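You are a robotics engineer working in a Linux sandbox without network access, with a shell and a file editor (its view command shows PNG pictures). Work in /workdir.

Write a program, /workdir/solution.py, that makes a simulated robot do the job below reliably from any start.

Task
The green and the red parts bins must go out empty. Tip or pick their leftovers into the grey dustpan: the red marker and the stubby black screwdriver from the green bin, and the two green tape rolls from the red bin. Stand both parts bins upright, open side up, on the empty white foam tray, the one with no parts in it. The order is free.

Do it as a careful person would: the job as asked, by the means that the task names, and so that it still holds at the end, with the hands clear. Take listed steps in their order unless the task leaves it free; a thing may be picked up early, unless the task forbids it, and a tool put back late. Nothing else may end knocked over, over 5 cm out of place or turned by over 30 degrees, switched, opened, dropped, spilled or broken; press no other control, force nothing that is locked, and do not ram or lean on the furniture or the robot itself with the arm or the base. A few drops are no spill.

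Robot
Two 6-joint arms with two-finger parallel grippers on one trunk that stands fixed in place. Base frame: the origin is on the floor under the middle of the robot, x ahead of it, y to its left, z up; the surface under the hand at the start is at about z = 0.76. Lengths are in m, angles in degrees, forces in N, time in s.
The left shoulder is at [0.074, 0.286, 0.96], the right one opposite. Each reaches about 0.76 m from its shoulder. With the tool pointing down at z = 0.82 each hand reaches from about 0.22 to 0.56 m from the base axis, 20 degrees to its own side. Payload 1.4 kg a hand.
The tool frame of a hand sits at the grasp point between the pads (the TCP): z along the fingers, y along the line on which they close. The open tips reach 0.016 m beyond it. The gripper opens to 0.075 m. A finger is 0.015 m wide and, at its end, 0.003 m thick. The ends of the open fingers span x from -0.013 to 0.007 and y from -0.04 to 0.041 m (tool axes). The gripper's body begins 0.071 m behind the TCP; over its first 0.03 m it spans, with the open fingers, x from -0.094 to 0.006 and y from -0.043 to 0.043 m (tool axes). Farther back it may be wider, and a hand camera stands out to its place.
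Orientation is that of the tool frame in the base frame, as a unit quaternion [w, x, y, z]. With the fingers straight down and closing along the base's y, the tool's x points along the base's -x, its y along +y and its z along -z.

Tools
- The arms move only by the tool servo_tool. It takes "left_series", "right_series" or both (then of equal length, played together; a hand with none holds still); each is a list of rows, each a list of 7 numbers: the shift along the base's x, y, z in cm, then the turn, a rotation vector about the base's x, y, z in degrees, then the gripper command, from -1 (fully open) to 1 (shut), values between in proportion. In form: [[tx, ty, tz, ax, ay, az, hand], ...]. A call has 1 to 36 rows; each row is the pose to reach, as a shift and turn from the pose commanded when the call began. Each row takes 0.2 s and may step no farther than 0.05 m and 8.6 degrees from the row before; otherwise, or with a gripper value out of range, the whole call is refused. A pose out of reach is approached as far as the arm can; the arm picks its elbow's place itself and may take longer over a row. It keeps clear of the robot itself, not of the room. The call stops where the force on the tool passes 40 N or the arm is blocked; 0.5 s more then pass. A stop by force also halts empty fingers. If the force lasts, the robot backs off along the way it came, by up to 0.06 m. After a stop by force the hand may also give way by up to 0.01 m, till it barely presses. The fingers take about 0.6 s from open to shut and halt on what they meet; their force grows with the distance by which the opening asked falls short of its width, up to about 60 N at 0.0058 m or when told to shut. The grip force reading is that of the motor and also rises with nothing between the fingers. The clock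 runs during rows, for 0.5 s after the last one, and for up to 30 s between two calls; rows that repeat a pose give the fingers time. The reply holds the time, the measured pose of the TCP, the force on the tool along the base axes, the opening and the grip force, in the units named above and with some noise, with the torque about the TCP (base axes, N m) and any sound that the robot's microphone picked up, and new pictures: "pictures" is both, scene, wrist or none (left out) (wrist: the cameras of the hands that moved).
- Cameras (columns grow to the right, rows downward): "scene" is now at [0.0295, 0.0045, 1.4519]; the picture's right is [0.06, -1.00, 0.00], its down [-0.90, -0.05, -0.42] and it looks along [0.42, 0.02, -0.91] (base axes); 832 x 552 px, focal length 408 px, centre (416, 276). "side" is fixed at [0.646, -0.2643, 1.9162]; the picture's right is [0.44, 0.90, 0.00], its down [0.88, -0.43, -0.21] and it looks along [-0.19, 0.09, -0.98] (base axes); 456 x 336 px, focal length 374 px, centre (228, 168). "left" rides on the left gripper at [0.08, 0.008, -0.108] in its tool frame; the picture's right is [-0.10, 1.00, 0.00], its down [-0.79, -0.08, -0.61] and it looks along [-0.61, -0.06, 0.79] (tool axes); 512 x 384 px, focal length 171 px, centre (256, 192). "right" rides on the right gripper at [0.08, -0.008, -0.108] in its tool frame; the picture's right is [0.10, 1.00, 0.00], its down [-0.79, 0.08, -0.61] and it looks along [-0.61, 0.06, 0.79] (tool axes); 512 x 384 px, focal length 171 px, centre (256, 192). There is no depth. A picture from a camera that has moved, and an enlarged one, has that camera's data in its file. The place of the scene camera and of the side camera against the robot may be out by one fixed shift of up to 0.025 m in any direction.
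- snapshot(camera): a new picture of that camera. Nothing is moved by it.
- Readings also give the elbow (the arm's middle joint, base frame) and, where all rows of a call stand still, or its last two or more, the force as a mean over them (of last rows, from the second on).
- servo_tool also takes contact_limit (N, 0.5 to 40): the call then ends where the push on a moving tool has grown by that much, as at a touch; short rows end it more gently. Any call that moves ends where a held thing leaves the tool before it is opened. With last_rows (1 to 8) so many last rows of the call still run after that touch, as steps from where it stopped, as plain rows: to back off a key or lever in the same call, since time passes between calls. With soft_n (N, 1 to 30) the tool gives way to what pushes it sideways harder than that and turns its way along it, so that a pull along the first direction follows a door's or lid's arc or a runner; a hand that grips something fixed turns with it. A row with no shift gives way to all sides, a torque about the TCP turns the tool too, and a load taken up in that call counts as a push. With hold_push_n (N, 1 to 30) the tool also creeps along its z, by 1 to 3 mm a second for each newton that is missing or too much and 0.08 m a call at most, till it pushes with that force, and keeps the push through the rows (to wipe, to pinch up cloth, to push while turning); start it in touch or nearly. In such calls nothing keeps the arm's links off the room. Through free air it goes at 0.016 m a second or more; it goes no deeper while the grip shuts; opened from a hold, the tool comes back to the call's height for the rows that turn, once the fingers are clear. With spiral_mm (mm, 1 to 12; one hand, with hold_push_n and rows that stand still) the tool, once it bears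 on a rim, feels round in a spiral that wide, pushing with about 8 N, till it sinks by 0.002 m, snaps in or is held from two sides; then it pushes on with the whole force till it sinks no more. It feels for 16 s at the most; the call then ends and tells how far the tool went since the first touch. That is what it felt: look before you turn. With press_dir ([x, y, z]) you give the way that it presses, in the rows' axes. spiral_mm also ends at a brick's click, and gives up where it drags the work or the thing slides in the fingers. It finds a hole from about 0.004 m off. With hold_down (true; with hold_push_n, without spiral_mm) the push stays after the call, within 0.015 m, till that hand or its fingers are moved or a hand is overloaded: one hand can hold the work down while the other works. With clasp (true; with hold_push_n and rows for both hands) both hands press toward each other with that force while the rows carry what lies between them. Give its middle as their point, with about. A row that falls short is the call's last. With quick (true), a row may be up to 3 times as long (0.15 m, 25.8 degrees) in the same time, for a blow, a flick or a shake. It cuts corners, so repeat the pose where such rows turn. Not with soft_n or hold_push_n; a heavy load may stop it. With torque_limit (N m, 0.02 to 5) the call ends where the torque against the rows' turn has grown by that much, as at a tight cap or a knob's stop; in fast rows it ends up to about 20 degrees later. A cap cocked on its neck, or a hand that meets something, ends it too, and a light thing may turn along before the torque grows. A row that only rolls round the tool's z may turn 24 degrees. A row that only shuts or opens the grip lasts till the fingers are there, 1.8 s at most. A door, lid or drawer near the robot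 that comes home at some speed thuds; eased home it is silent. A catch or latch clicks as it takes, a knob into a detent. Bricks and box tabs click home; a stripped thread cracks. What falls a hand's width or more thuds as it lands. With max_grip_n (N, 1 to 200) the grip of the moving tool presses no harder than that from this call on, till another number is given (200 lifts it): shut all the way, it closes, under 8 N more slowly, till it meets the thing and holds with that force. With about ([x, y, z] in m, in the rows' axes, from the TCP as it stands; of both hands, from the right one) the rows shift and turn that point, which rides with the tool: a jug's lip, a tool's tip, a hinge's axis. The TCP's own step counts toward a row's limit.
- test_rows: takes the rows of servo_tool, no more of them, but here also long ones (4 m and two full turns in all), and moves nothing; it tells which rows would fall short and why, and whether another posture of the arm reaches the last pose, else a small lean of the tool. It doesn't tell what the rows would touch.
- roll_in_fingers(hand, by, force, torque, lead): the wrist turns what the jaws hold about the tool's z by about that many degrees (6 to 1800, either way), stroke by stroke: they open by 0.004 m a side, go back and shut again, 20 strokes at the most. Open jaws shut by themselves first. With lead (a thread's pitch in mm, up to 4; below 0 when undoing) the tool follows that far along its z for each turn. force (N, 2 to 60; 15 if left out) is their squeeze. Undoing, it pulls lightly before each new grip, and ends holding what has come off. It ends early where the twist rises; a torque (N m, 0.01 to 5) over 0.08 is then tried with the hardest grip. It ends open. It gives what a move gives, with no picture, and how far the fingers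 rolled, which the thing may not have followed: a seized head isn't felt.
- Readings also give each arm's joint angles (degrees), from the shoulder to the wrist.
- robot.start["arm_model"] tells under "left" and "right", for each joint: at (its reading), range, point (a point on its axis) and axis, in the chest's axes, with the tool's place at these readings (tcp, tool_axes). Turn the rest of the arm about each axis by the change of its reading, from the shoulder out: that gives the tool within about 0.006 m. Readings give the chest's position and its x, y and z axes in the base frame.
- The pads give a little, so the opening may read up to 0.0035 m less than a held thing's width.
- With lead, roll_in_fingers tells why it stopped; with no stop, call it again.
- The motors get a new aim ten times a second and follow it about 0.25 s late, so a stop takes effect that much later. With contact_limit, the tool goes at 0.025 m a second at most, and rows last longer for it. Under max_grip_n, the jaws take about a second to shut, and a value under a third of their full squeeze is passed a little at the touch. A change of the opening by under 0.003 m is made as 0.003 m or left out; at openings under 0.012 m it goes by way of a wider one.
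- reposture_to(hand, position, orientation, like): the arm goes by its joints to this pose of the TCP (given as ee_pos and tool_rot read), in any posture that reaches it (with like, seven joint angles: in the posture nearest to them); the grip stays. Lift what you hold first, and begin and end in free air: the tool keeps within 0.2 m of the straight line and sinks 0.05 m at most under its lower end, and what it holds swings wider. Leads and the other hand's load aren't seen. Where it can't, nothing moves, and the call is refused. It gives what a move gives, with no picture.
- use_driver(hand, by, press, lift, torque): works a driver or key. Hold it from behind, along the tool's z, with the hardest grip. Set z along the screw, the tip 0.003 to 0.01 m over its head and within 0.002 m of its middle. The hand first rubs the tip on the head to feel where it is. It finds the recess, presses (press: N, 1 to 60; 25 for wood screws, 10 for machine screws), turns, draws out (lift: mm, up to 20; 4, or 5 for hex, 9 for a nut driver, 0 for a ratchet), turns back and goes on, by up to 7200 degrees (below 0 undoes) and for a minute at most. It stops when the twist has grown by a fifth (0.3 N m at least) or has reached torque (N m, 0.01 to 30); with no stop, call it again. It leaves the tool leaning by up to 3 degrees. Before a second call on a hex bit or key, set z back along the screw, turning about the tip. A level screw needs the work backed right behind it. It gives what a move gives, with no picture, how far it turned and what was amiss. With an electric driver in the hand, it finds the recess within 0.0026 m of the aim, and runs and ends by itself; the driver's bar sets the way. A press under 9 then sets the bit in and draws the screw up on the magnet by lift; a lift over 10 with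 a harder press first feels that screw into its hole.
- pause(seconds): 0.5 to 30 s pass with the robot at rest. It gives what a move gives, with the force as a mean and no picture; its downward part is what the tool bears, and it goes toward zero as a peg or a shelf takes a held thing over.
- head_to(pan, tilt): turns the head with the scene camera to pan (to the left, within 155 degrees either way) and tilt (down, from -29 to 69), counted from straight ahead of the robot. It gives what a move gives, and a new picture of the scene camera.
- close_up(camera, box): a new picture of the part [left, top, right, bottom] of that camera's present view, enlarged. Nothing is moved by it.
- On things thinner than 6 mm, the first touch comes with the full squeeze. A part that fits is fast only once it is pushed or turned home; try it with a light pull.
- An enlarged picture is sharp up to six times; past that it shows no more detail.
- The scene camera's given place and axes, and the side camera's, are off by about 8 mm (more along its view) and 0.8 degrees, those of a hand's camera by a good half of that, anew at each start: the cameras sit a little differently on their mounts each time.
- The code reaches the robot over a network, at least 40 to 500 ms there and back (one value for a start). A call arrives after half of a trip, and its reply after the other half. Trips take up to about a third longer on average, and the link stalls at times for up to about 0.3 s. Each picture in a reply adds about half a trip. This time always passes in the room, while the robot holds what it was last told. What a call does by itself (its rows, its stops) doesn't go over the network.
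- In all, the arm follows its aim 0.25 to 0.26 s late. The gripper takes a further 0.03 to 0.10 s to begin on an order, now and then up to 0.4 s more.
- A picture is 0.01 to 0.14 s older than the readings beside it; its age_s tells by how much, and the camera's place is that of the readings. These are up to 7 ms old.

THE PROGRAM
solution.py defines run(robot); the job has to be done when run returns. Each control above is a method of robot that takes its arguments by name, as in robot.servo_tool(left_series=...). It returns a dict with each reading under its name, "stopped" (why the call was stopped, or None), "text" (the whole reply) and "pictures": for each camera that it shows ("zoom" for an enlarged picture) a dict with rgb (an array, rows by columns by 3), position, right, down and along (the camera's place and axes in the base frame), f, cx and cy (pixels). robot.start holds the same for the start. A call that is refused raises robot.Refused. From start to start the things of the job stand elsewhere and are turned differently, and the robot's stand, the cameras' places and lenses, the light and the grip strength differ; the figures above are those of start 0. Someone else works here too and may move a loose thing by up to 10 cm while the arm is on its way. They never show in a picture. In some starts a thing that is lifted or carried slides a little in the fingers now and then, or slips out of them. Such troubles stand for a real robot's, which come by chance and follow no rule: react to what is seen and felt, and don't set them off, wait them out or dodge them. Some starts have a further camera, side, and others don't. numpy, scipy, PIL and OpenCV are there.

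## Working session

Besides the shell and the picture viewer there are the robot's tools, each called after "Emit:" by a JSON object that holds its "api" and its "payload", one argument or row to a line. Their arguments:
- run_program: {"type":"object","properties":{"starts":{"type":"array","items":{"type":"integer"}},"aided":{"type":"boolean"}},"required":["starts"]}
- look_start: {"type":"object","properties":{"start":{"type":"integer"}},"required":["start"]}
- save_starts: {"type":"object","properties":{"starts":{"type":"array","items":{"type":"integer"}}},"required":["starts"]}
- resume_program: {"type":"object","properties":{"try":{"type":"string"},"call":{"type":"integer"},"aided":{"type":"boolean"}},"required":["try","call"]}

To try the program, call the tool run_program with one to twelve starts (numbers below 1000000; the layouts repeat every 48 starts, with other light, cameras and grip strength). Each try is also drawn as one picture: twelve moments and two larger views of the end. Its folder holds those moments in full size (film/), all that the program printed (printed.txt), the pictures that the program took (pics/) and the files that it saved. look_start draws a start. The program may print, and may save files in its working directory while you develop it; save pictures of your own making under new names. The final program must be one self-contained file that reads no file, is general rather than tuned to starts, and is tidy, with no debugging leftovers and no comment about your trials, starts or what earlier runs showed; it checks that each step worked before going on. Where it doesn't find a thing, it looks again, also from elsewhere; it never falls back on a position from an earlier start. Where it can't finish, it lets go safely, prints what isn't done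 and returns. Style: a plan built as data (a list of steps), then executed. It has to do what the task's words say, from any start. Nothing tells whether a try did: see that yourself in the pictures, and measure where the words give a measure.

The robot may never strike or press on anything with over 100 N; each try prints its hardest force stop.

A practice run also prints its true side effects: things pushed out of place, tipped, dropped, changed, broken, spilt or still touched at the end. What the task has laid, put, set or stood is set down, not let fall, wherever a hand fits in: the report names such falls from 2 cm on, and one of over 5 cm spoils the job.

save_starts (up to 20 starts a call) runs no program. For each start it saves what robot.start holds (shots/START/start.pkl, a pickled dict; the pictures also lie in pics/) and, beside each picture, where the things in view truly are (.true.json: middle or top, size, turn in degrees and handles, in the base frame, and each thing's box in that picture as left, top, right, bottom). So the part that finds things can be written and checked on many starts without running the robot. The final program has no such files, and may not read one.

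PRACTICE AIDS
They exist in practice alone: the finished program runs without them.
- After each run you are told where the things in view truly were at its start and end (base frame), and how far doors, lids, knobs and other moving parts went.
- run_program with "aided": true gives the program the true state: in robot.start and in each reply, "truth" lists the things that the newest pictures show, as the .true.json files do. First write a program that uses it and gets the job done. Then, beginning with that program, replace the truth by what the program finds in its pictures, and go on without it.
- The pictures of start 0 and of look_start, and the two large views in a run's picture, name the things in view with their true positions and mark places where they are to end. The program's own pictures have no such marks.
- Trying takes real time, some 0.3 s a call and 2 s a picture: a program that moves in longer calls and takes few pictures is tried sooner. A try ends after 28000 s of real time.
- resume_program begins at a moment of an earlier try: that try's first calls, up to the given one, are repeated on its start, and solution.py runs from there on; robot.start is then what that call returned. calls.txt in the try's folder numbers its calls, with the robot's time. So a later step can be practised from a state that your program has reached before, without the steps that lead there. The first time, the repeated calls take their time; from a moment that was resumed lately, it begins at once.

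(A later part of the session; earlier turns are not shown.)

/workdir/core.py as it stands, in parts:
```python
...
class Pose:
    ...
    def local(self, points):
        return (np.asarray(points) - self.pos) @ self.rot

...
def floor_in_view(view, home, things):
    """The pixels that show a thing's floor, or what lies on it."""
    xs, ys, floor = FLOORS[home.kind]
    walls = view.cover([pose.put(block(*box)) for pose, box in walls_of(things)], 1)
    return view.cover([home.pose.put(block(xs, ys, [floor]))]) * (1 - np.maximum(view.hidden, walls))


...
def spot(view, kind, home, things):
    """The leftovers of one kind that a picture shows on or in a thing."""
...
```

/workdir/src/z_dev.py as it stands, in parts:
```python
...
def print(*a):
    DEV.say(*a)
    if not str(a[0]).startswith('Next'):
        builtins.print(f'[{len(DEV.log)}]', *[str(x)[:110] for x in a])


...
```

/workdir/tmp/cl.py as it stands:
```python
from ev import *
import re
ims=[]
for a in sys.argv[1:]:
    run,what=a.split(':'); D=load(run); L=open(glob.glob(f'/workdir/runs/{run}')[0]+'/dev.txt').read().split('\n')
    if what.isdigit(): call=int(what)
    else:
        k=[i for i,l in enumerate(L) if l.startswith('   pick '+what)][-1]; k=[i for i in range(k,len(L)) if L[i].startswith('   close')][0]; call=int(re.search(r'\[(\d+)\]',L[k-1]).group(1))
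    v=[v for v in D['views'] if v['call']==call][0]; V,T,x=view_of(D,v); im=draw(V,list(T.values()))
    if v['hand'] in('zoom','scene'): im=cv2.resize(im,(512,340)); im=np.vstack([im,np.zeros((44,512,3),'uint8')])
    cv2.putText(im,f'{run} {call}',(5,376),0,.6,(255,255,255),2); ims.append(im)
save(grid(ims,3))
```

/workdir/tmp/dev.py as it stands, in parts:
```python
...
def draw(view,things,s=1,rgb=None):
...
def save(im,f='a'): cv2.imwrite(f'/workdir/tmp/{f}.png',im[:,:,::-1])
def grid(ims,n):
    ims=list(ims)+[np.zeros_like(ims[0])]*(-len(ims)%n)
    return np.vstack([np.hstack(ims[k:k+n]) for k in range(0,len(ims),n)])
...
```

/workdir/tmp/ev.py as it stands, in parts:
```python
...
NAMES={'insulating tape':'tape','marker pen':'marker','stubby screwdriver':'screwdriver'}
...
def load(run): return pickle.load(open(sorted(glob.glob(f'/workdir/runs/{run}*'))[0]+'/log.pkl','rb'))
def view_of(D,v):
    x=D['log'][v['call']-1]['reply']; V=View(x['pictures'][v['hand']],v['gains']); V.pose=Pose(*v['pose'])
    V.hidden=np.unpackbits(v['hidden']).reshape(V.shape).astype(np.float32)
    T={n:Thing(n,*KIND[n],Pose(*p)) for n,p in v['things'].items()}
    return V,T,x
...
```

View /workdir/tmp/a.png

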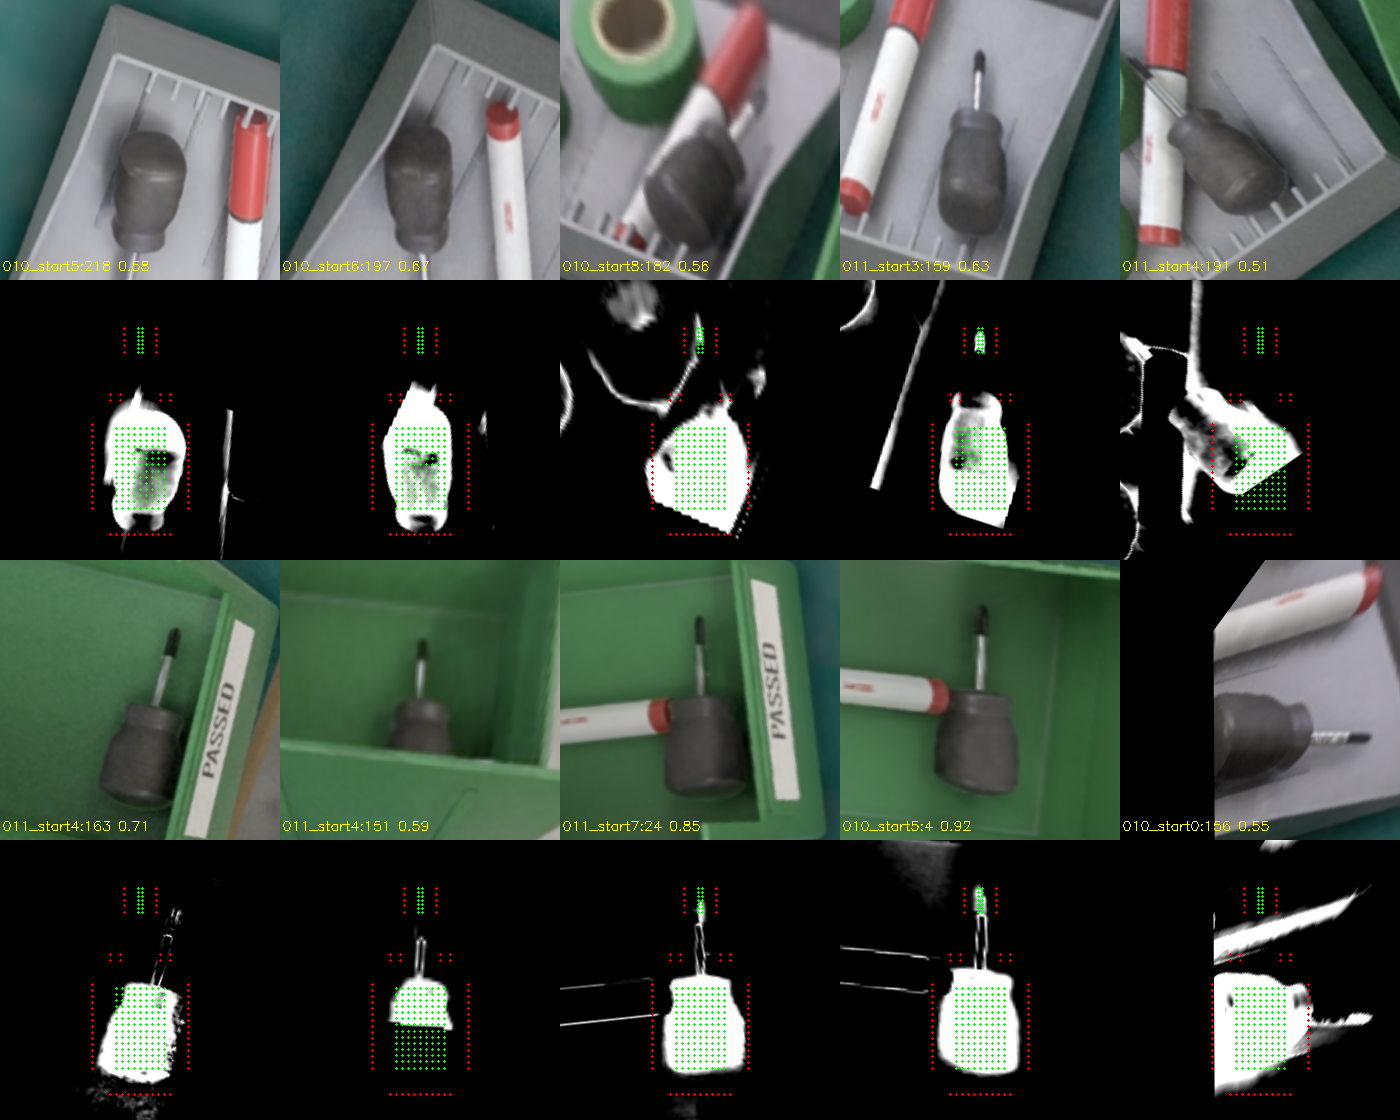

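Emit:
{"api": "run_program", "payload": {
  "starts": [12,13,14,15,16,17,18,19,20,21],
  "aided": true
}}

```text
start 12: the program ran to its end; ended at 405 s after 197 calls; force stops 0; side effects: none; picture: runs/012_start12/film.png
truly, at the start (base frame, m): stubby screwdriver middle [0.395, -0.12, 0.78], turned -90.0 degrees; dustpan middle [0.432, 0.312, 0.792], turned 0.0 degrees; marker pen middle [0.48, -0.12, 0.773], turned 0.0 degrees; insulating tape middle [0.379, 0.061, 0.773], turned -86.0 degrees; insulating tape middle [0.479, 0.067, 0.773], turned -86.0 degrees; green parts bin middle [0.46, -0.12, 0.822], turned -90.0 degrees; side base tray top [0.51, -0.42, 0.78], turned -90.0 degrees; red reject bin middle [0.429, 0.064, 0.822], turned -86.0 degrees; side base tray middle [0.51, -0.42, 0.774], turned -90.0 degrees
truly, at the end (base frame, m): stubby screwdriver middle [0.481, 0.239, 0.78], turned -1.0 degrees; dustpan middle [0.433, 0.312, 0.792], turned 0.0 degrees; marker pen middle [0.488, 0.295, 0.773], turned 15.0 degrees; insulating tape middle [0.521, 0.367, 0.774], turned -89.0 degrees; insulating tape middle [0.453, 0.362, 0.773], turned -90.0 degrees; green parts bin middle [0.498, -0.342, 0.842], turned -89.0 degrees; side base tray top [0.51, -0.42, 0.779], turned -90.0 degrees; red reject bin middle [0.478, -0.506, 0.842], turned -89.0 degrees; side base tray middle [0.51, -0.42, 0.774], turned -90.0 degrees; tester's power switch middle [0.68, 0.6, 0.81], turned to -12.0 degrees (shut -12.0, open 12.0); green test button middle [0.68, 0.64, 0.812], slid to -0.0 (shut 0.0, open 0.003)
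truly, parts that move: tester's power switch turns from -12 (shut) to 12 (open) degrees: -12 at the start, -12 to -12 on the way, -12 at the end; green test button slides from 0 (shut) to 3 (open) mm: -0 at the start, -0 to -0 on the way, -0 at the end; screwdriver bit turns from 0 (shut) to 360 (open) degrees: -0 at the start, -0 to -0 on the way, -0 at the end; screwdriver trigger turns from 0 (shut) to 5 (open) degrees: -0 at the start, -0 to -0 on the way, -0 at the end
[197] All done.
[197] END pics 49 cpu 31

start 13: the program ran to its end; ended at 460 s after 224 calls; force stops 0; side effects: none; picture: runs/012_start13/film.png
truly, at the start (base frame, m): stubby screwdriver middle [0.395, -0.07, 0.78], turned -90.0 degrees; dustpan middle [0.433, 0.362, 0.792], turned 0.0 degrees; marker pen middle [0.48, -0.07, 0.773], turned 0.0 degrees; insulating tape middle [0.579, 0.124, 0.773], turned 101.0 degrees; insulating tape middle [0.481, 0.106, 0.773], turned 101.0 degrees; green parts bin middle [0.46, -0.07, 0.822], turned -90.0 degrees; side base tray top [0.51, -0.37, 0.78], turned -90.0 degrees; red reject bin middle [0.53, 0.115, 0.822], turned 101.0 degrees; side base tray middle [0.51, -0.37, 0.774], turned -90.0 degrees
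truly, at the end (base frame, m): stubby screwdriver middle [0.481, 0.291, 0.78], turned -3.0 degrees; dustpan middle [0.433, 0.362, 0.792], turned 0.0 degrees; marker pen middle [0.484, 0.347, 0.773], turned 16.0 degrees; insulating tape middle [0.451, 0.407, 0.773], turned 90.0 degrees; insulating tape middle [0.52, 0.42, 0.774], turned 85.0 degrees; green parts bin middle [0.486, -0.288, 0.842], turned -89.0 degrees; side base tray top [0.51, -0.37, 0.779], turned -90.0 degrees; red reject bin middle [0.476, -0.457, 0.842], turned 89.0 degrees; side base tray middle [0.51, -0.37, 0.774], turned -90.0 degrees
truly, parts that move: tester's power switch turns from -12 (shut) to 12 (open) degrees: -12 at the start, -12 to -12 on the way, -12 at the end; green test button slides from 0 (shut) to 3 (open) mm: -0 at the start, -0 to -0 on the way, -0 at the end; bench scale tare button slides from 0 (shut) to 2 (open) mm: -0 at the start, -0 to -0 on the way, -0 at the end; screwdriver bit turns from 0 (shut) to 360 (open) degrees: -0 at the start, -0 to -0 on the way, -0 at the end; screwdriver trigger turns from 0 (shut) to 5 (open) degrees: -0 at the start, -0 to -0 on the way, -0 at the end
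[114] Trouble: the marker is not where it was
[224] All done.
[224] END pics 58 cpu 37

start 14: the program ran to its end; ended at 411 s after 189 calls; force stops 0; side effects: none; picture: runs/012_start14/film.png
truly, at the start (base frame, m): stubby screwdriver middle [0.475, -0.126, 0.78], turned 79.0 degrees; dustpan middle [0.382, 0.312, 0.792], turned 0.0 degrees; marker pen middle [0.391, -0.109, 0.773], turned 169.0 degrees; insulating tape middle [0.33, 0.085, 0.773], turned -91.0 degrees; insulating tape middle [0.43, 0.083, 0.773], turned -91.0 degrees; green parts bin middle [0.411, -0.113, 0.822], turned 79.0 degrees; side base tray top [0.46, -0.42, 0.78], turned -90.0 degrees; red reject bin middle [0.38, 0.084, 0.822], turned -91.0 degrees; side base tray middle [0.46, -0.42, 0.774], turned -90.0 degrees
truly, at the end (base frame, m): stubby screwdriver middle [0.435, 0.243, 0.78], turned 3.0 degrees; dustpan middle [0.383, 0.312, 0.792], turned 0.0 degrees; marker pen middle [0.43, 0.297, 0.773], turned -179.0 degrees; insulating tape middle [0.403, 0.364, 0.773], turned -91.0 degrees; insulating tape middle [0.47, 0.369, 0.774], turned 2.0 degrees; green parts bin middle [0.464, -0.343, 0.842], turned 90.0 degrees; side base tray top [0.46, -0.42, 0.779], turned -90.0 degrees; red reject bin middle [0.447, -0.51, 0.842], turned -89.0 degrees; side base tray middle [0.46, -0.42, 0.774], turned -90.0 degrees; tester's power switch middle [0.63, 0.6, 0.81], turned to -12.0 degrees (shut -12.0, open 12.0); green test button middle [0.63, 0.64, 0.812], slid to -0.0 (shut 0.0, open 0.003); power supply plug middle [0.68, 0.452, 0.805], turned -90.0 degrees; speaker tester middle [0.65, 0.66, 0.79], turned -90.0 degrees
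truly, parts that move: tester's power switch turns from -12 (shut) to 12 (open) degrees: -12 at the start, -12 to -12 on the way, -12 at the end; green test button slides from 0 (shut) to 3 (open) mm: -0 at the start, -0 to -0 on the way, -0 at the end; screwdriver bit turns from 0 (shut) to 360 (open) degrees: -0 at the start, -0 to -0 on the way, -0 at the end; screwdriver trigger turns from 0 (shut) to 5 (open) degrees: -0 at the start, -0 to -0 on the way, -0 at the end
[38] Trouble: the fingers missed the tape
[189] All done.
[189] END pics 51 cpu 31

start 15: the program ran to its end; ended at 644 s after 264 calls; force stops 0; side effects: none; picture: runs/012_start15/film.png
truly, at the start (base frame, m): stubby screwdriver middle [0.395, -0.07, 0.78], turned -90.0 degrees; dustpan middle [0.433, 0.362, 0.792], turned 0.0 degrees; marker pen middle [0.48, -0.07, 0.773], turned 0.0 degrees; insulating tape middle [0.589, 0.117, 0.773], turned 92.0 degrees; insulating tape middle [0.489, 0.115, 0.773], turned 92.0 degrees; green parts bin middle [0.46, -0.07, 0.822], turned -90.0 degrees; side base tray top [0.51, -0.37, 0.78], turned -90.0 degrees; red reject bin middle [0.539, 0.116, 0.822], turned 92.0 degrees; side base tray middle [0.51, -0.37, 0.774], turned -90.0 degrees
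truly, at the end (base frame, m): stubby screwdriver middle [0.481, 0.293, 0.78], turned 4.0 degrees; dustpan middle [0.433, 0.362, 0.792], turned 0.0 degrees; marker pen middle [0.484, 0.346, 0.773], turned 15.0 degrees; insulating tape middle [0.456, 0.415, 0.773], turned 81.0 degrees; insulating tape middle [0.522, 0.422, 0.774], turned 90.0 degrees; green parts bin middle [0.502, -0.279, 0.842], turned -90.0 degrees; side base tray top [0.51, -0.37, 0.779], turned -90.0 degrees; red reject bin middle [0.499, -0.45, 0.842], turned 88.0 degrees; side base tray middle [0.51, -0.37, 0.774], turned -90.0 degrees
truly, parts that move: tester's power switch turns from -12 (shut) to 12 (open) degrees: -12 at the start, -12 to -12 on the way, -12 at the end; green test button slides from 0 (shut) to 3 (open) mm: -0 at the start, -0 to -0 on the way, -0 at the end; bench scale tare button slides from 0 (shut) to 2 (open) mm: -0 at the start, -0 to -0 on the way, -0 at the end; screwdriver bit turns from 0 (shut) to 360 (open) degrees: -0 at the start, -0 to -0 on the way, -0 at the end; screwdriver trigger turns from 0 (shut) to 5 (open) degrees: -0 at the start, -0 to -0 on the way, -0 at the end
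[119] Trouble: the marker is not where it was
[134] Trouble: the marker is not where it was
[146] Trouble: the marker is not where it was
[160] Trouble: the marker is not where it was
[264] All done.
[264] END pics 71 cpu 42

start 16: the program ran to its end; ended at 384 s after 188 calls; force stops 0; side effects: none; picture: runs/012_start16/film.png
truly, at the start (base frame, m): stubby screwdriver middle [0.418, -0.115, 0.78], turned -91.0 degrees; dustpan middle [0.432, 0.312, 0.792], turned 0.0 degrees; marker pen middle [0.503, -0.118, 0.773], turned -1.0 degrees; insulating tape middle [0.41, 0.07, 0.773], turned -90.0 degrees; insulating tape middle [0.51, 0.07, 0.773], turned -90.0 degrees; green parts bin middle [0.483, -0.117, 0.822], turned -91.0 degrees; side base tray top [0.51, -0.42, 0.78], turned -90.0 degrees; red reject bin middle [0.46, 0.07, 0.822], turned -90.0 degrees; side base tray middle [0.51, -0.42, 0.774], turned -90.0 degrees
truly, at the end (base frame, m): stubby screwdriver middle [0.482, 0.243, 0.78], turned 0.0 degrees; dustpan middle [0.433, 0.312, 0.792], turned 0.0 degrees; marker pen middle [0.488, 0.293, 0.773], turned -1.0 degrees; insulating tape middle [0.457, 0.365, 0.773], turned -91.0 degrees; insulating tape middle [0.519, 0.368, 0.774], turned -88.0 degrees; green parts bin middle [0.511, -0.335, 0.842], turned -90.0 degrees; side base tray top [0.51, -0.42, 0.779], turned -90.0 degrees; red reject bin middle [0.477, -0.504, 0.842], turned -90.0 degrees; side base tray middle [0.51, -0.42, 0.774], turned -90.0 degrees; tester's power switch middle [0.68, 0.6, 0.81], turned to -12.0 degrees (shut -12.0, open 12.0); green test button middle [0.68, 0.64, 0.812], slid to -0.0 (shut 0.0, open 0.003)
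truly, parts that move: tester's power switch turns from -12 (shut) to 12 (open) degrees: -12 at the start, -12 to -12 on the way, -12 at the end; green test button slides from 0 (shut) to 3 (open) mm: -0 at the start, -0 to -0 on the way, -0 at the end; bench scale tare button slides from 0 (shut) to 2 (open) mm: -0 at the start, -0 to -0 on the way, -0 at the end; screwdriver bit turns from 0 (shut) to 360 (open) degrees: -0 at the start, -0 to -0 on the way, -0 at the end; screwdriver trigger turns from 0 (shut) to 5 (open) degrees: -0 at the start, -0 to -0 on the way, -0 at the end
[188] All done.
[188] END pics 48 cpu 28

start 17: the program ran to its end; ended at 524 s after 244 calls; force stops 0; side effects: none; picture: runs/012_start17/film.png
truly, at the start (base frame, m): stubby screwdriver middle [0.395, -0.12, 0.78], turned -90.0 degrees; dustpan middle [0.432, 0.312, 0.792], turned 0.0 degrees; marker pen middle [0.48, -0.12, 0.773], turned 0.0 degrees; insulating tape middle [0.477, 0.063, 0.773], turned 78.0 degrees; insulating tape middle [0.379, 0.083, 0.773], turned 78.0 degrees; green parts bin middle [0.46, -0.12, 0.822], turned -90.0 degrees; side base tray top [0.51, -0.42, 0.78], turned -90.0 degrees; red reject bin middle [0.428, 0.073, 0.822], turned 78.0 degrees; side base tray middle [0.51, -0.42, 0.774], turned -90.0 degrees
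truly, at the end (base frame, m): stubby screwdriver middle [0.482, 0.238, 0.78], turned 1.0 degrees; dustpan middle [0.433, 0.312, 0.792], turned 0.0 degrees; marker pen middle [0.485, 0.295, 0.772], turned 15.0 degrees; insulating tape middle [0.452, 0.359, 0.773], turned 90.0 degrees; insulating tape middle [0.52, 0.368, 0.774], turned 16.0 degrees; green parts bin middle [0.487, -0.342, 0.842], turned -90.0 degrees; side base tray top [0.51, -0.42, 0.779], turned -90.0 degrees; red reject bin middle [0.476, -0.512, 0.842], turned 91.0 degrees; side base tray middle [0.51, -0.42, 0.774], turned -90.0 degrees; tester's power switch middle [0.68, 0.6, 0.81], turned to -12.0 degrees (shut -12.0, open 12.0); green test button middle [0.68, 0.64, 0.812], slid to -0.0 (shut 0.0, open 0.003)
truly, parts that move: tester's power switch turns from -12 (shut) to 12 (open) degrees: -12 at the start, -12 to -12 on the way, -12 at the end; green test button slides from 0 (shut) to 3 (open) mm: -0 at the start, -0 to -0 on the way, -0 at the end; bench scale tare button slides from 0 (shut) to 2 (open) mm: -0 at the start, -0 to -0 on the way, -0 at the end; screwdriver trigger turns from 0 (shut) to 5 (open) degrees: -0 at the start, -0 to -0 on the way, -0 at the end; screwdriver bit turns from 0 (shut) to 360 (open) degrees: -0 at the start, -0 to -0 on the way, -0 at the end
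[43] Trouble: the fingers missed the tape
[63] Trouble: a move was refused: row 1 steps farther than a row can; nothing moved
[243] All done.
[243] END pics 62 cpu 36

start 18: the program ran to its end; ended at 804 s after 395 calls; force stops 0; side effects: none; picture: runs/012_start18/film.png
truly, at the start (base frame, m): stubby screwdriver middle [0.445, -0.07, 0.78], turned -90.0 degrees; dustpan middle [0.482, 0.363, 0.792], turned 0.0 degrees; marker pen middle [0.53, -0.07, 0.773], turned 0.0 degrees; insulating tape middle [0.524, 0.125, 0.773], turned -101.0 degrees; insulating tape middle [0.622, 0.105, 0.773], turned -101.0 degrees; green parts bin middle [0.51, -0.07, 0.822], turned -90.0 degrees; side base tray top [0.56, -0.37, 0.78], turned -90.0 degrees; red reject bin middle [0.573, 0.115, 0.822], turned -101.0 degrees; side base tray middle [0.56, -0.37, 0.774], turned -90.0 degrees
truly, at the end (base frame, m): stubby screwdriver middle [0.535, 0.294, 0.78], turned 5.0 degrees; dustpan middle [0.482, 0.363, 0.792], turned 0.0 degrees; marker pen middle [0.537, 0.345, 0.773], turned 0.0 degrees; insulating tape middle [0.505, 0.413, 0.773], turned -89.0 degrees; insulating tape middle [0.57, 0.416, 0.774], turned -89.0 degrees; green parts bin middle [0.477, 0.059, 0.822], turned -68.0 degrees; side base tray top [0.56, -0.37, 0.779], turned -90.0 degrees; red reject bin middle [0.554, -0.459, 0.842], turned -91.0 degrees; side base tray middle [0.56, -0.37, 0.774], turned -90.0 degrees
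truly, parts that move: tester's power switch turns from -12 (shut) to 12 (open) degrees: -12 at the start, -12 to -12 on the way, -12 at the end; green test button slides from 0 (shut) to 3 (open) mm: -0 at the start, -0 to -0 on the way, -0 at the end; bench scale tare button slides from 0 (shut) to 2 (open) mm: -0 at the start, -0 to -0 on the way, -0 at the end; screwdriver bit turns from 0 (shut) to 360 (open) degrees: -0 at the start, -0 to -0 on the way, -0 at the end; screwdriver trigger turns from 0 (shut) to 5 (open) degrees: -0 at the start, -0 to -0 on the way, -0 at the end
[59] Trouble: the left arm stopped: stopped in row 6 (left hand): the held thing left the tool; the commanded pose is now th
[156] Trouble: the left arm stopped: stopped in row 7 (left hand): the held thing left the tool; the commanded pose is now th
[231] Trouble: the green bin is not in the hand as it was
[258] Trouble: the green bin is not in the hand as it was
[284] Trouble: the green bin is not in the hand as it was
[309] Trouble: the green bin is not in the hand as it was
[335] Trouble: the green bin is not in the hand as it was
[359] Trouble: the green bin is not in the hand as it was
[385] Trouble: the green bin is not in the hand as it was
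[395] Not done: the green bin onto the tray
[395] END pics 91 cpu 46

start 19: the program ran to its end; ended at 401 s after 177 calls; force stops 0; side effects: none; picture: runs/012_start19/film.png
truly, at the start (base frame, m): stubby screwdriver middle [0.345, -0.07, 0.78], turned -90.0 degrees; dustpan middle [0.383, 0.362, 0.792], turned 0.0 degrees; marker pen middle [0.43, -0.07, 0.773], turned 0.0 degrees; insulating tape middle [0.34, 0.123, 0.773], turned -80.0 degrees; insulating tape middle [0.438, 0.141, 0.773], turned -80.0 degrees; green parts bin middle [0.41, -0.07, 0.822], turned -90.0 degrees; side base tray top [0.46, -0.37, 0.78], turned -90.0 degrees; red reject bin middle [0.389, 0.132, 0.822], turned -80.0 degrees; side base tray middle [0.46, -0.37, 0.774], turned -90.0 degrees
truly, at the end (base frame, m): stubby screwdriver middle [0.434, 0.291, 0.78], turned 0.0 degrees; dustpan middle [0.383, 0.362, 0.792], turned 0.0 degrees; marker pen middle [0.434, 0.343, 0.773], turned 15.0 degrees; insulating tape middle [0.403, 0.414, 0.773], turned -91.0 degrees; insulating tape middle [0.473, 0.427, 0.774], turned 171.0 degrees; green parts bin middle [0.412, -0.29, 0.842], turned -89.0 degrees; side base tray top [0.46, -0.37, 0.779], turned -90.0 degrees; red reject bin middle [0.455, -0.459, 0.842], turned -91.0 degrees; side base tray middle [0.46, -0.37, 0.774], turned -90.0 degrees; tester's power switch middle [0.63, 0.65, 0.81], turned to -12.0 degrees (shut -12.0, open 12.0); power supply plug middle [0.68, 0.502, 0.805], turned -90.0 degrees; green test button middle [0.63, 0.69, 0.812], slid to -0.0 (shut 0.0, open 0.003); finished base middle [0.643, -0.643, 0.833], turned 179.0 degrees; finished base middle [0.644,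 -0.665, 0.833], turned 179.0 degrees
truly, parts that move: tester's power switch turns from -12 (shut) to 12 (open) degrees: -12 at the start, -12 to -12 on the way, -12 at the end; green test button slides from 0 (shut) to 3 (open) mm: -0 at the start, -0 to -0 on the way, -0 at the end; bench scale tare button slides from 0 (shut) to 2 (open) mm: -0 at the start, -0 to -0 on the way, -0 at the end; screwdriver bit turns from 0 (shut) to 360 (open) degrees: -0 at the start, -0 to -0 on the way, -0 at the end; screwdriver trigger turns from 0 (shut) to 5 (open) degrees: -0 at the start, -0 to -0 on the way, -0 at the end
[41] Trouble: the fingers missed the tape
[177] All done.
[177] END pics 46 cpu 24

start 20: the program ran to its end; ended at 416 s after 208 calls; force stops 0; side effects: none; picture: runs/012_start20/film.png
truly, at the start (base frame, m): stubby screwdriver middle [0.378, -0.112, 0.78], turned -88.0 degrees; dustpan middle [0.432, 0.312, 0.792], turned 0.0 degrees; marker pen middle [0.463, -0.109, 0.773], turned 2.0 degrees; insulating tape middle [0.53, 0.074, 0.773], turned 93.0 degrees; insulating tape middle [0.43, 0.07, 0.773], turned 93.0 degrees; green parts bin middle [0.443, -0.11, 0.822], turned -88.0 degrees; side base tray top [0.51, -0.42, 0.78], turned -90.0 degrees; red reject bin middle [0.48, 0.072, 0.822], turned 93.0 degrees; side base tray middle [0.51, -0.42, 0.774], turned -90.0 degrees
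truly, at the end (base frame, m): stubby screwdriver middle [0.487, 0.245, 0.78], turned 5.0 degrees; dustpan middle [0.433, 0.312, 0.792], turned 0.0 degrees; marker pen middle [0.487, 0.293, 0.773], turned 14.0 degrees; insulating tape middle [0.452, 0.364, 0.773], turned 91.0 degrees; insulating tape middle [0.525, 0.366, 0.774], turned 89.0 degrees; green parts bin middle [0.5, -0.333, 0.842], turned -86.0 degrees; side base tray top [0.51, -0.42, 0.779], turned -90.0 degrees; red reject bin middle [0.476, -0.505, 0.842], turned 91.0 degrees; side base tray middle [0.51, -0.42, 0.774], turned -90.0 degrees; tester's power switch middle [0.68, 0.6, 0.81], turned to -12.0 degrees (shut -12.0, open 12.0); green test button middle [0.68, 0.64, 0.812], slid to -0.0 (shut 0.0, open 0.003)
truly, parts that move: tester's power switch turns from -12 (shut) to 12 (open) degrees: -12 at the start, -12 to -12 on the way, -12 at the end; green test button slides from 0 (shut) to 3 (open) mm: -0 at the start, -0 to -0 on the way, -0 at the end; bench scale tare button slides from 0 (shut) to 2 (open) mm: -0 at the start, -0 to -0 on the way, -0 at the end; screwdriver bit turns from 0 (shut) to 360 (open) degrees: -0 at the start, -0 to -0 on the way, -0 at the end; screwdriver trigger turns from 0 (shut) to 5 (open) degrees: -0 at the start, -0 to -0 on the way, -0 at the end
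[208] All done.
[208] END pics 52 cpu 29

start 21: the program ran to its end; ended at 373 s after 177 calls; force stops 0; side effects: none; picture: runs/012_start21/film.png
truly, at the start (base frame, m): stubby screwdriver middle [0.345, -0.07, 0.78], turned -90.0 degrees; dustpan middle [0.383, 0.362, 0.792], turned 0.0 degrees; marker pen middle [0.43, -0.07, 0.773], turned 0.0 degrees; insulating tape middle [0.429, 0.101, 0.773], turned 84.0 degrees; insulating tape middle [0.329, 0.112, 0.773], turned 84.0 degrees; green parts bin middle [0.41, -0.07, 0.822], turned -90.0 degrees; side base tray top [0.46, -0.37, 0.78], turned -90.0 degrees; red reject bin middle [0.379, 0.107, 0.822], turned 84.0 degrees; side base tray middle [0.46, -0.37, 0.774], turned -90.0 degrees
truly, at the end (base frame, m): stubby screwdriver middle [0.437, 0.289, 0.78], turned 4.0 degrees; dustpan middle [0.383, 0.362, 0.792], turned 0.0 degrees; marker pen middle [0.437, 0.342, 0.773], turned 16.0 degrees; insulating tape middle [0.402, 0.414, 0.773], turned 90.0 degrees; insulating tape middle [0.468, 0.421, 0.774], turned 90.0 degrees; green parts bin middle [0.431, -0.285, 0.842], turned -89.0 degrees; side base tray top [0.46, -0.37, 0.779], turned -90.0 degrees; red reject bin middle [0.454, -0.453, 0.842], turned 88.0 degrees; side base tray middle [0.46, -0.37, 0.774], turned -90.0 degrees; tester's power switch middle [0.63, 0.65, 0.81], turned to -12.0 degrees (shut -12.0, open 12.0); power supply plug middle [0.68, 0.502, 0.805], turned -90.0 degrees; green test button middle [0.63, 0.69, 0.812], slid to -0.0 (shut 0.0, open 0.003); finished base middle [0.643, -0.643, 0.833], turned 179.0 degrees; finished base middle [0.644, -0.665, 0.833], turned 179.0 degrees
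truly, parts that move: tester's power switch turns from -12 (shut) to 12 (open) degrees: -12 at the start, -12 to -12 on the way, -12 at the end; green test button slides from 0 (shut) to 3 (open) mm: -0 at the start, -0 to -0 on the way, -0 at the end; screwdriver bit turns from 0 (shut) to 360 (open) degrees: -0 at the start, -0 to -0 on the way, -0 at the end; screwdriver trigger turns from 0 (shut) to 5 (open) degrees: -0 at the start, -0 to -0 on the way, -0 at the end
[177] All done.
[177] END pics 49 cpu 30
```

```bash
cd /workdir; cat > tmp/tr.sh <<'E'
#!/bin/bash
# tr.sh RUN [before] [after] [max]
grep -m${4:-9} -B${2:-8} -A${3:-0} 'Trouble' /workdir/runs/$1/dev.txt | cut -c1-210
E
chmod +x tmp/tr.sh; awk '/green bin onto/{f=1} f' runs/012_start18/dev.txt | head -42 | cut -c1-200; cd tmp; python3 cl.py 012_start18:224 012_start18:226 012_start18:231 012_start18:258 2>&1 | tail -1
```

```text
Next: the green bin onto the tray
   carry green bin 0.8 right [ 0.02  -0.073  0.105] 0.03 [-0.028  0.086  0.02 ] 180.0
  [217] look tra 1.00/13 gre 0.98/91 dus 0.84/151 d [ 3.6 -2.5 -2.3] [0.1 1.1 0.6]
   settle [-0.0008  0.0017  0.0037] 0.5
  [222] look tra 1.00/10 gre 1.00/94 dus 0.88/146 d [-0.1 -1.5  0.2] [-0.1  0.1 -0.3]
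   settle [0.0006 0.0002 0.0027] 0.2
   lower None [-0.0021 -0.0002 -0.0004] [1.9, 2.3, 2.2]
   width 0.0028
  [231] watch tra 1.00/72 red 0.74/136 dus 1.00/9 d [ 0. -0.  0.] [ 0. -0.  0.]
Trouble: the green bin is not in the hand as it was
   lower None [-0.0017 -0.0011  0.0099] [1.0, 0.4, -2.0]
   lower None [ 0.0004 -0.0007  0.0028] [-5.9, -8.1, -3.0]
   search green bin 0.92
  [240] survey tra 1.00/83 red 0.84/81 gre 0.97/92 dus 0.93/124 | tra 0.557,-0.368,-0 red 0.552,-0.458,177 gre 0.477,0.060,-158 dus 0.480,0.361,-0 edge 0.368
  [241]   dus/ta 0.025,0.050,0 s0.89 | dus/ta 0.089,0.053,0 s0.86 | dus/ma 0.057,-0.014,-0 s0.78 | dus/sc 0.052,-0.072,6 s0.72 |
Next: the green bin onto the tray
   carry green bin 0.8 right [ 0.02  -0.073  0.105] 0.03 [0.    0.086 0.02 ] 180.0
  [244] look tra 1.00/11 gre 0.98/91 dus 0.83/152 d [ 1.1  0.5 -0.4] [ 0.  -0.1  0. ]
   settle [-0.001   0.0009  0.0041] 0.4
  [249] look tra 1.00/10 gre 1.00/94 dus 0.86/145 d [-0.9 -0.4  0.6] [-0.   0.1 -0. ]
   settle [-0.0002  0.0004 -0.0002] 0.1
  [252] look tra 1.00/9 gre 1.00/94 dus 0.89/149 d [-1.2  0.6  0.3] [-0.   0.   0.1]
   settle [ 0.0007 -0.0004 -0.0015] 0.3
   lower None [-0.0014  0.0008  0.0005] [3.0, 4.1, 1.3]
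   width 0.0028
  [258] watch tra 1.00/73 red 0.71/138 dus 0.88/8 d [0. 0. 0.] [-0.  0.  0.]
Trouble: the green bin is not in the hand as it was
   lower None [-0.0006 -0.0012  0.0087] [-0.5, 0.1, 0.1]
   lower None [0.0004 0.0014 0.0037] [-5.6, -6.4, -2.7]
   search green bin 0.92
  [267] survey tra 1.00/83 red 0.84/81 gre 0.98/92 dus 0.93/123 | tra 0.557,-0.368,-0 red 0.552,-0.458,177 gre 0.478,0.062,-158 dus 0.480,0.361,-0 edge 0.368
  [268]   dus/ta 0.025,0.050,0 s0.89 | dus/ta 0.089,0.053,0 s0.86 | dus/ma 0.057,-0.014,-0 s0.78 | dus/sc 0.052,-0.072,6 s0.72 |
Next: the green bin onto the tray
   carry green bin 0.8 right [ 0.02  -0.073  0.105] 0.03 [-0.014  0.086  0.02 ] 180.0
  [271] look tra 1.00/12 gre 0.98/91 dus 0.83/152 d [ 2.  -0.3 -0.8] [ 0. -0. -0.]
   settle [0.0006 0.0007 0.0014] 0.3
  [274] look tra 1.00/10 gre 1.00/93 dus 0.86/149 d [-0.9 -0.6  0.1] [-0.2  0.2 -0.1]
   settle [ 0.0007 -0.0003 -0.0013] 0.2
   lower None [-0.0011  0.0016  0.0047] [0.3, 0.1, 2.0]
   lower None [ 0.0002 -0.001  -0.0011] [0.7, 0.4, 1.3]
   width 0.0028
  [284] watch tra 1.00/74 red 0.71/140 gre 0.00/2 dus 1.00/9 d [0. 0. 0.] [-0.  0.  0.]
IndexError: list index out of range
```

```bash
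cd /workdir; for r in 14 17 19; do echo "== $r"; tmp/tr.sh 012_start$r 12 3; done; echo == 15; tmp/tr.sh 012_start15 8 0 2
```

```text
== 14
  [27]   dus/ta 0.023,0.051,0 s0.95 | red/ta -0.050,-0.001,0 s0.98 | gre/ma -0.013,-0.003,179 s0.86 | gre/sc 0.062,-0.000,97 s0.93 |
Next: the second tape roll into the dustpan
  [29] look tra 1.00/3 red 1.00/107 gre 1.00/50 dus 0.97/35 d [ 2.6  2.9 -3.1] [0.8 0.6 0.2]
  [29]   red/ta -0.054,-0.000,0 s0.97 |
   pick tape 1.2 0.075 0
   settle [-0.      0.0009 -0.0007] 0.3
   lower None [ 0.0005 -0.0015  0.003 ] [0.4, 0.0, 3.0]
  [34] look red 0.98/57 d [-0.  -0.5  1.5] [ 0.1 -1.2 -0.1]
   close [] 0.0
   settle [ 0.0013 -0.0007 -0.0007] 0.3
   lower None [-0.0014  0.0006  0.0014] [-2.1, 0.9, 3.6]
   width 0.0
Trouble: the fingers missed the tape
  [41] survey tra 0.92/100 red 0.85/89 gre 0.89/75 dus 0.88/90 | tra 0.467,-0.418,-1 red 0.391,0.083,179 gre 0.422,-0.109,-12 dus 0.394,0.312,-1 edge 0.280
  [42]   dus/ta 0.023,0.051,0 s0.95 | red/ta -0.002,-0.028,0 s0.98 | gre/ma -0.013,-0.003,179 s0.86 | gre/sc 0.062,-0.000,97 s0.93 |
Next: the second tape roll into the dustpan
== 17
  [33]   dus/ta 0.022,0.047,0 s0.95 | red/ta -0.051,0.001,0 s0.95 | gre/ma -0.020,0.000,180 s0.98 | gre/sc 0.062,0.007,95 s0.75 |
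Next: the second tape roll into the dustpan
  [35] look tra 1.00/46 red 0.94/118 gre 0.88/59 dus 0.91/82 d [-2.9 -5.3 -6. ] [-2.5  2.4  0.9]
  [35]   red/ta -0.051,0.001,0 s0.95 |
   pick tape 1.0 0.075 0
   settle [ 0.0002 -0.0003  0.0007] 0.6
   lower None [0.0009 0.0005 0.0031] [0.3, -0.2, 1.6]
  [39] look red 0.98/214 gre 0.46/26 d [ 0.  -0.5 -0.1] [-0.3  0.2 -0.8]
   close [] 0.0
   settle [-0.0012 -0.0003 -0.0001] 0.5
   lower None [-0.0003  0.0009 -0.0009] [-2.3, 1.6, 1.6]
   width 0.0
Trouble: the fingers missed the tape
  [46] survey tra 0.99/84 red 1.00/72 gre 0.99/76 dus 0.88/90 | tra 0.491,-0.425,0 red 0.413,0.072,-11 gre 0.442,-0.122,180 dus 0.412,0.311,-0 edge 0.302
  [47]   dus/ta 0.022,0.047,0 s0.95 | red/ta 0.012,-0.026,0 s0.98 | gre/ma -0.020,0.000,180 s0.98 | gre/sc 0.062,0.007,96 s0.75 |
Next: the second tape roll into the dustpan
--
  [54]   red/ta 0.013,-0.025,0 s0.83 |
   pick tape 4.3 0.036 0
   settle [ 0.0005  0.0011 -0.0012] 0.4
   lower None [-0.0008  0.0001  0.0041] [0.1, 0.4, 1.5]
   lower None [ 0.0007 -0.0005  0.0002] [-4.1, 2.4, 0.5]
  [58] look red 0.62/207 gre 0.60/63 d [-4.5  0.5  2. ] [-1.7 -1.2 -1.5]
   close [] 0.0
   settle [-0.0001 -0.0003  0.0008] 0.4
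   lower None [0.0003 0.0006 0.0018] [-2.6, 1.4, 3.8]
   width 0.0162
   drop tape 1.2 [0.095 0.06  0.003] 165.0
  [63] !! ['left hand out of reach, approached as far as the arm can: row 3 (row 3: joint 6 at its end (1 is at the shoulder); short by 0.006 m and 5.0 degrees)'] None
Trouble: a move was refused: row 1 steps farther than a row can; nothing moved
   lower None [ 0.0005  0.0001 -0.0006] [1.0, 1.2, 1.4]
  [70] survey tra 0.99/84 red 1.00/72 gre 0.96/76 dus 0.88/89 | tra 0.491,-0.425,0 red 0.413,0.072,-11 gre 0.442,-0.122,180 dus 0.412,0.311,-0 edge 0.302
  [71]   dus/ta 0.022,0.047,0 s0.95 | red/ta 0.019,-0.019,0 s0.98 | gre/ma -0.020,0.000,-180 s0.98 | gre/sc 0.062,0.007,96 s0.74 |
== 19
  [27]   dus/ta 0.023,0.051,0 s0.93 | red/ta -0.049,-0.001,0 s0.98 | gre/ma -0.020,0.000,179 s0.98 | gre/sc 0.066,0.004,84 s0.84 |
Next: the second tape roll into the dustpan
  [29] look red 0.99/107 gre 1.00/49 dus 1.00/32 d [-2.7 -6.3  0.7] [-1.4  1.3  0.3]
  [29]   red/ta -0.052,-0.001,0 s0.97 |
   pick tape 1.0 0.075 0
   settle [-0.0001 -0.0002 -0.0001] 0.3
   lower None [-0.0001  0.0013  0.0001] [-0.4, -1.0, 1.4]
  [35] look red 0.96/56 d [ 0.2 -1.1  1. ] [ 0.4 -0.9  0. ]
   close [] 0.0
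   settle [-0.0009  0.0006 -0.0012] 0.5
   lower None [-0.0002 -0.0006  0.0029] [-0.6, 0.4, 1.7]
   width 0.0
Trouble: the fingers missed the tape
  [44] survey tra 0.98/123 red 0.89/105 gre 0.98/109 dus 0.81/127 | tra 0.450,-0.372,-0 red 0.382,0.130,-169 gre 0.402,-0.069,180 dus 0.374,0.361,-0 edge 0.262
  [45]   dus/ta 0.023,0.051,0 s0.93 | red/ta 0.010,0.007,0 s0.98 | gre/ma -0.020,0.000,180 s0.98 | gre/sc 0.066,0.004,84 s0.85 |
Next: the second tape roll into the dustpan
== 15
   settle [-0.0005 -0.0002  0.0007] 0.1
  [117] look tra 1.00/15 red 1.00/33 gre 0.98/107 dus 1.00/52 d [-1.2  0.6 -0.9] [ 0.  -0.2  0. ]
  [117]   gre/ma -0.020,-0.001,180 s0.76 | old:gre/sc 0.065,0.003,84 s0.84 |
   pick marker 0.4 0.046 0
   settle [-0.0013  0.0001  0.    ] 0.2
   lower None [-0.     -0.0014  0.0039] [-0.3, -0.3, 1.8]
  [119] look gre 0.88/59 d [-0.  -1.7  1.4] [ 0.4 -0.4 -0.3]
   close [] 0.72
Trouble: the marker is not where it was
--
  [127] look tra 1.00/15 red 1.00/33 gre 0.98/105 dus 0.98/53 d [ 0.2 -0.5 -0.7] [-0.5  0.5  0.1]
  [127]   gre/ma -0.022,-0.001,179 s0.90 | old:gre/sc 0.065,0.003,84 s0.83 |
   pick marker 0.4 0.046 0
   settle [-0.0004  0.0016 -0.0032] 0.5
   lower None [-0.0009 -0.002   0.0057] [-1.7, 3.1, 1.9]
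   lower None [ 0.0009  0.0008 -0.0009] [0.1, -1.3, 2.0]
  [134] look gre 0.81/58 d [-0.  -1.2  1.7] [ 0.2 -0.9 -0.1]
   close [] 0.62
Trouble: the marker is not where it was
```

```bash
cd /workdir/tmp; cat > cs.py <<'E'
from ev import *
import core; core.SEEN=.2
ims=[]
for a in sys.argv[1:]:
    run,call,hn,kind=a.split(':'); D=load(run); hn={'g':'green bin','r':'red bin','p':'dustpan'}[hn]
    v=[v for v in D['views'] if v['call']==int(call)][-1]; V,T,x=view_of(D,v)
    got=spot(V,kind,T[hn],list(T.values())); print(a,[(round(float(i.score),2),i.local.pos[:2],round(i.local.yaw)) for i in got],[(t['centre']) for t in x.get('truth',[]) if NAMES.get(t['name'])==kind])
    im=draw(V,list(T.values())); m=floor_in_view(V,T[hn],list(T.values()))
    cv2.drawContours(im,cv2.findContours((m>.5).astype('uint8'),cv2.RETR_LIST,cv2.CHAIN_APPROX_NONE)[0],-1,(0,255,255),1)
    if v['hand'] in('zoom','scene'): im=cv2.resize(im,(512,340)); im=np.vstack([im,np.zeros((44,512,3),'uint8')])
    cv2.putText(im,a,(5,376),0,.6,(255,255,255),2); ims.append(im)
save(grid(ims,3))
E
grep -B3 'marker is not' ../runs/012_start1[35]/dev.txt | grep look | cut -c1-80; python3 cs.py 012_start15:119:g:marker 012_start15:134:g:marker 012_start13:114:g:marker 012_start14:34:r:tape 012_start17:39:r:tape 012_start19:35:r:tape
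python3 - <<'E'
from ev import *
for r,ks in (('012_start14',range(27,42)),('012_start17',range(33,47)),('012_start19',range(27,45))):
    D=load(r); print(r,[(k,[t['centre'] for t in D['log'][k-1]['reply'].get('truth',[]) if 'tape' in t['name'] and t['centre'][1]<.25]) for k in ks if D['log'][k-1]['reply'].get('truth')])
E
```

```text
../runs/012_start13/dev.txt-  [114] look gre 0.85/65 d [-0.  -1.9  1.7] [ 0.4 -1
../runs/012_start15/dev.txt-  [119] look gre 0.88/59 d [-0.  -1.7  1.4] [ 0.4 -0
../runs/012_start15/dev.txt-  [134] look gre 0.81/58 d [-0.  -1.2  1.7] [ 0.2 -0
../runs/012_start15/dev.txt-  [146] look gre 0.88/58 d [-0.  -1.   1.7] [ 0.2 -0
../runs/012_start15/dev.txt-  [160] look gre 0.90/59 d [-0.  -0.8  1.3] [ 0.1 -1
012_start15:119:g:marker [(0.44, array([-0.025, -0.001]), 179)] [[0.48, -0.07, 0.773]]
012_start15:134:g:marker [] [[0.48, -0.07, 0.773]]
012_start13:114:g:marker [] [[0.48, -0.07, 0.773]]
012_start14:34:r:tape [] [[0.403, 0.364, 0.773], [0.381, 0.11, 0.773]]
012_start17:39:r:tape [(0.84, array([ 0.014, -0.024]), 0)] [[0.452, 0.359, 0.773], [0.437, 0.046, 0.773]]
012_start19:35:r:tape [] [[0.403, 0.414, 0.773], [0.381, 0.121, 0.773]]
012_start14 [(27, [[0.43, 0.083, 0.773]]), (28, [[0.43, 0.083, 0.773]]), (29, [[0.43, 0.083, 0.773]]), (30, [[0.43, 0.083, 0.773]]), (31, [[0.43, 0.083, 0.773]]), (32, [[0.43, 0.083, 0.773]]), (33, [[0.381, 0.11, 0.773]]), (34, [[0.381, 0.11, 0.773]]), (35, [[0.381, 0.11, 0.773]]), (36, [[0.381, 0.11, 0.773]]), (37, [[0.381, 0.11, 0.773]]), (38, [[0.381, 0.11, 0.773]]), (39, [[0.381, 0.11, 0.773]]), (40, [[0.381, 0.11, 0.773]]), (41, [[0.381, 0.11, 0.773]])]
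012_start17 [(33, [[0.379, 0.083, 0.773]]), (34, [[0.379, 0.083, 0.773]]), (35, [[0.379, 0.083, 0.773]]), (36, [[0.379, 0.083, 0.773]]), (37, [[0.379, 0.083, 0.773]]), (38, [[0.437, 0.046, 0.773]]), (39, [[0.437, 0.046, 0.773]]), (40, [[0.437, 0.046, 0.773]]), (41, [[0.437, 0.046, 0.773]]), (42, [[0.437, 0.046, 0.773]]), (43, [[0.438, 0.047, 0.773]]), (44, [[0.438, 0.047, 0.773]]), (45, [[0.438, 0.047, 0.773]]), (46, [[0.438, 0.047, 0.773]])]
012_start19 [(27, [[0.438, 0.141, 0.773]]), (28, [[0.438, 0.141, 0.773]]), (29, [[0.438, 0.141, 0.773]]), (30, [[0.438, 0.141, 0.773]]), (31, [[0.438, 0.141, 0.773]]), (32, [[0.438, 0.141, 0.773]]), (33, [[0.438, 0.141, 0.773]]), (34, [[0.381, 0.121, 0.773]]), (35, [[0.381, 0.121, 0.773]]), (36, [[0.381, 0.121, 0.773]]), (37, [[0.381, 0.121, 0.773]]), (38, [[0.381, 0.121, 0.773]]), (39, [[0.381, 0.121, 0.773]]), (40, [[0.381, 0.121, 0.773]]), (41, [[0.381, 0.121, 0.773]]), (42, [[0.381, 0.121, 0.773]]), (43, [[0.381, 0.121, 0.773]]), (44, [[0.381, 0.121, 0.773]])]
```

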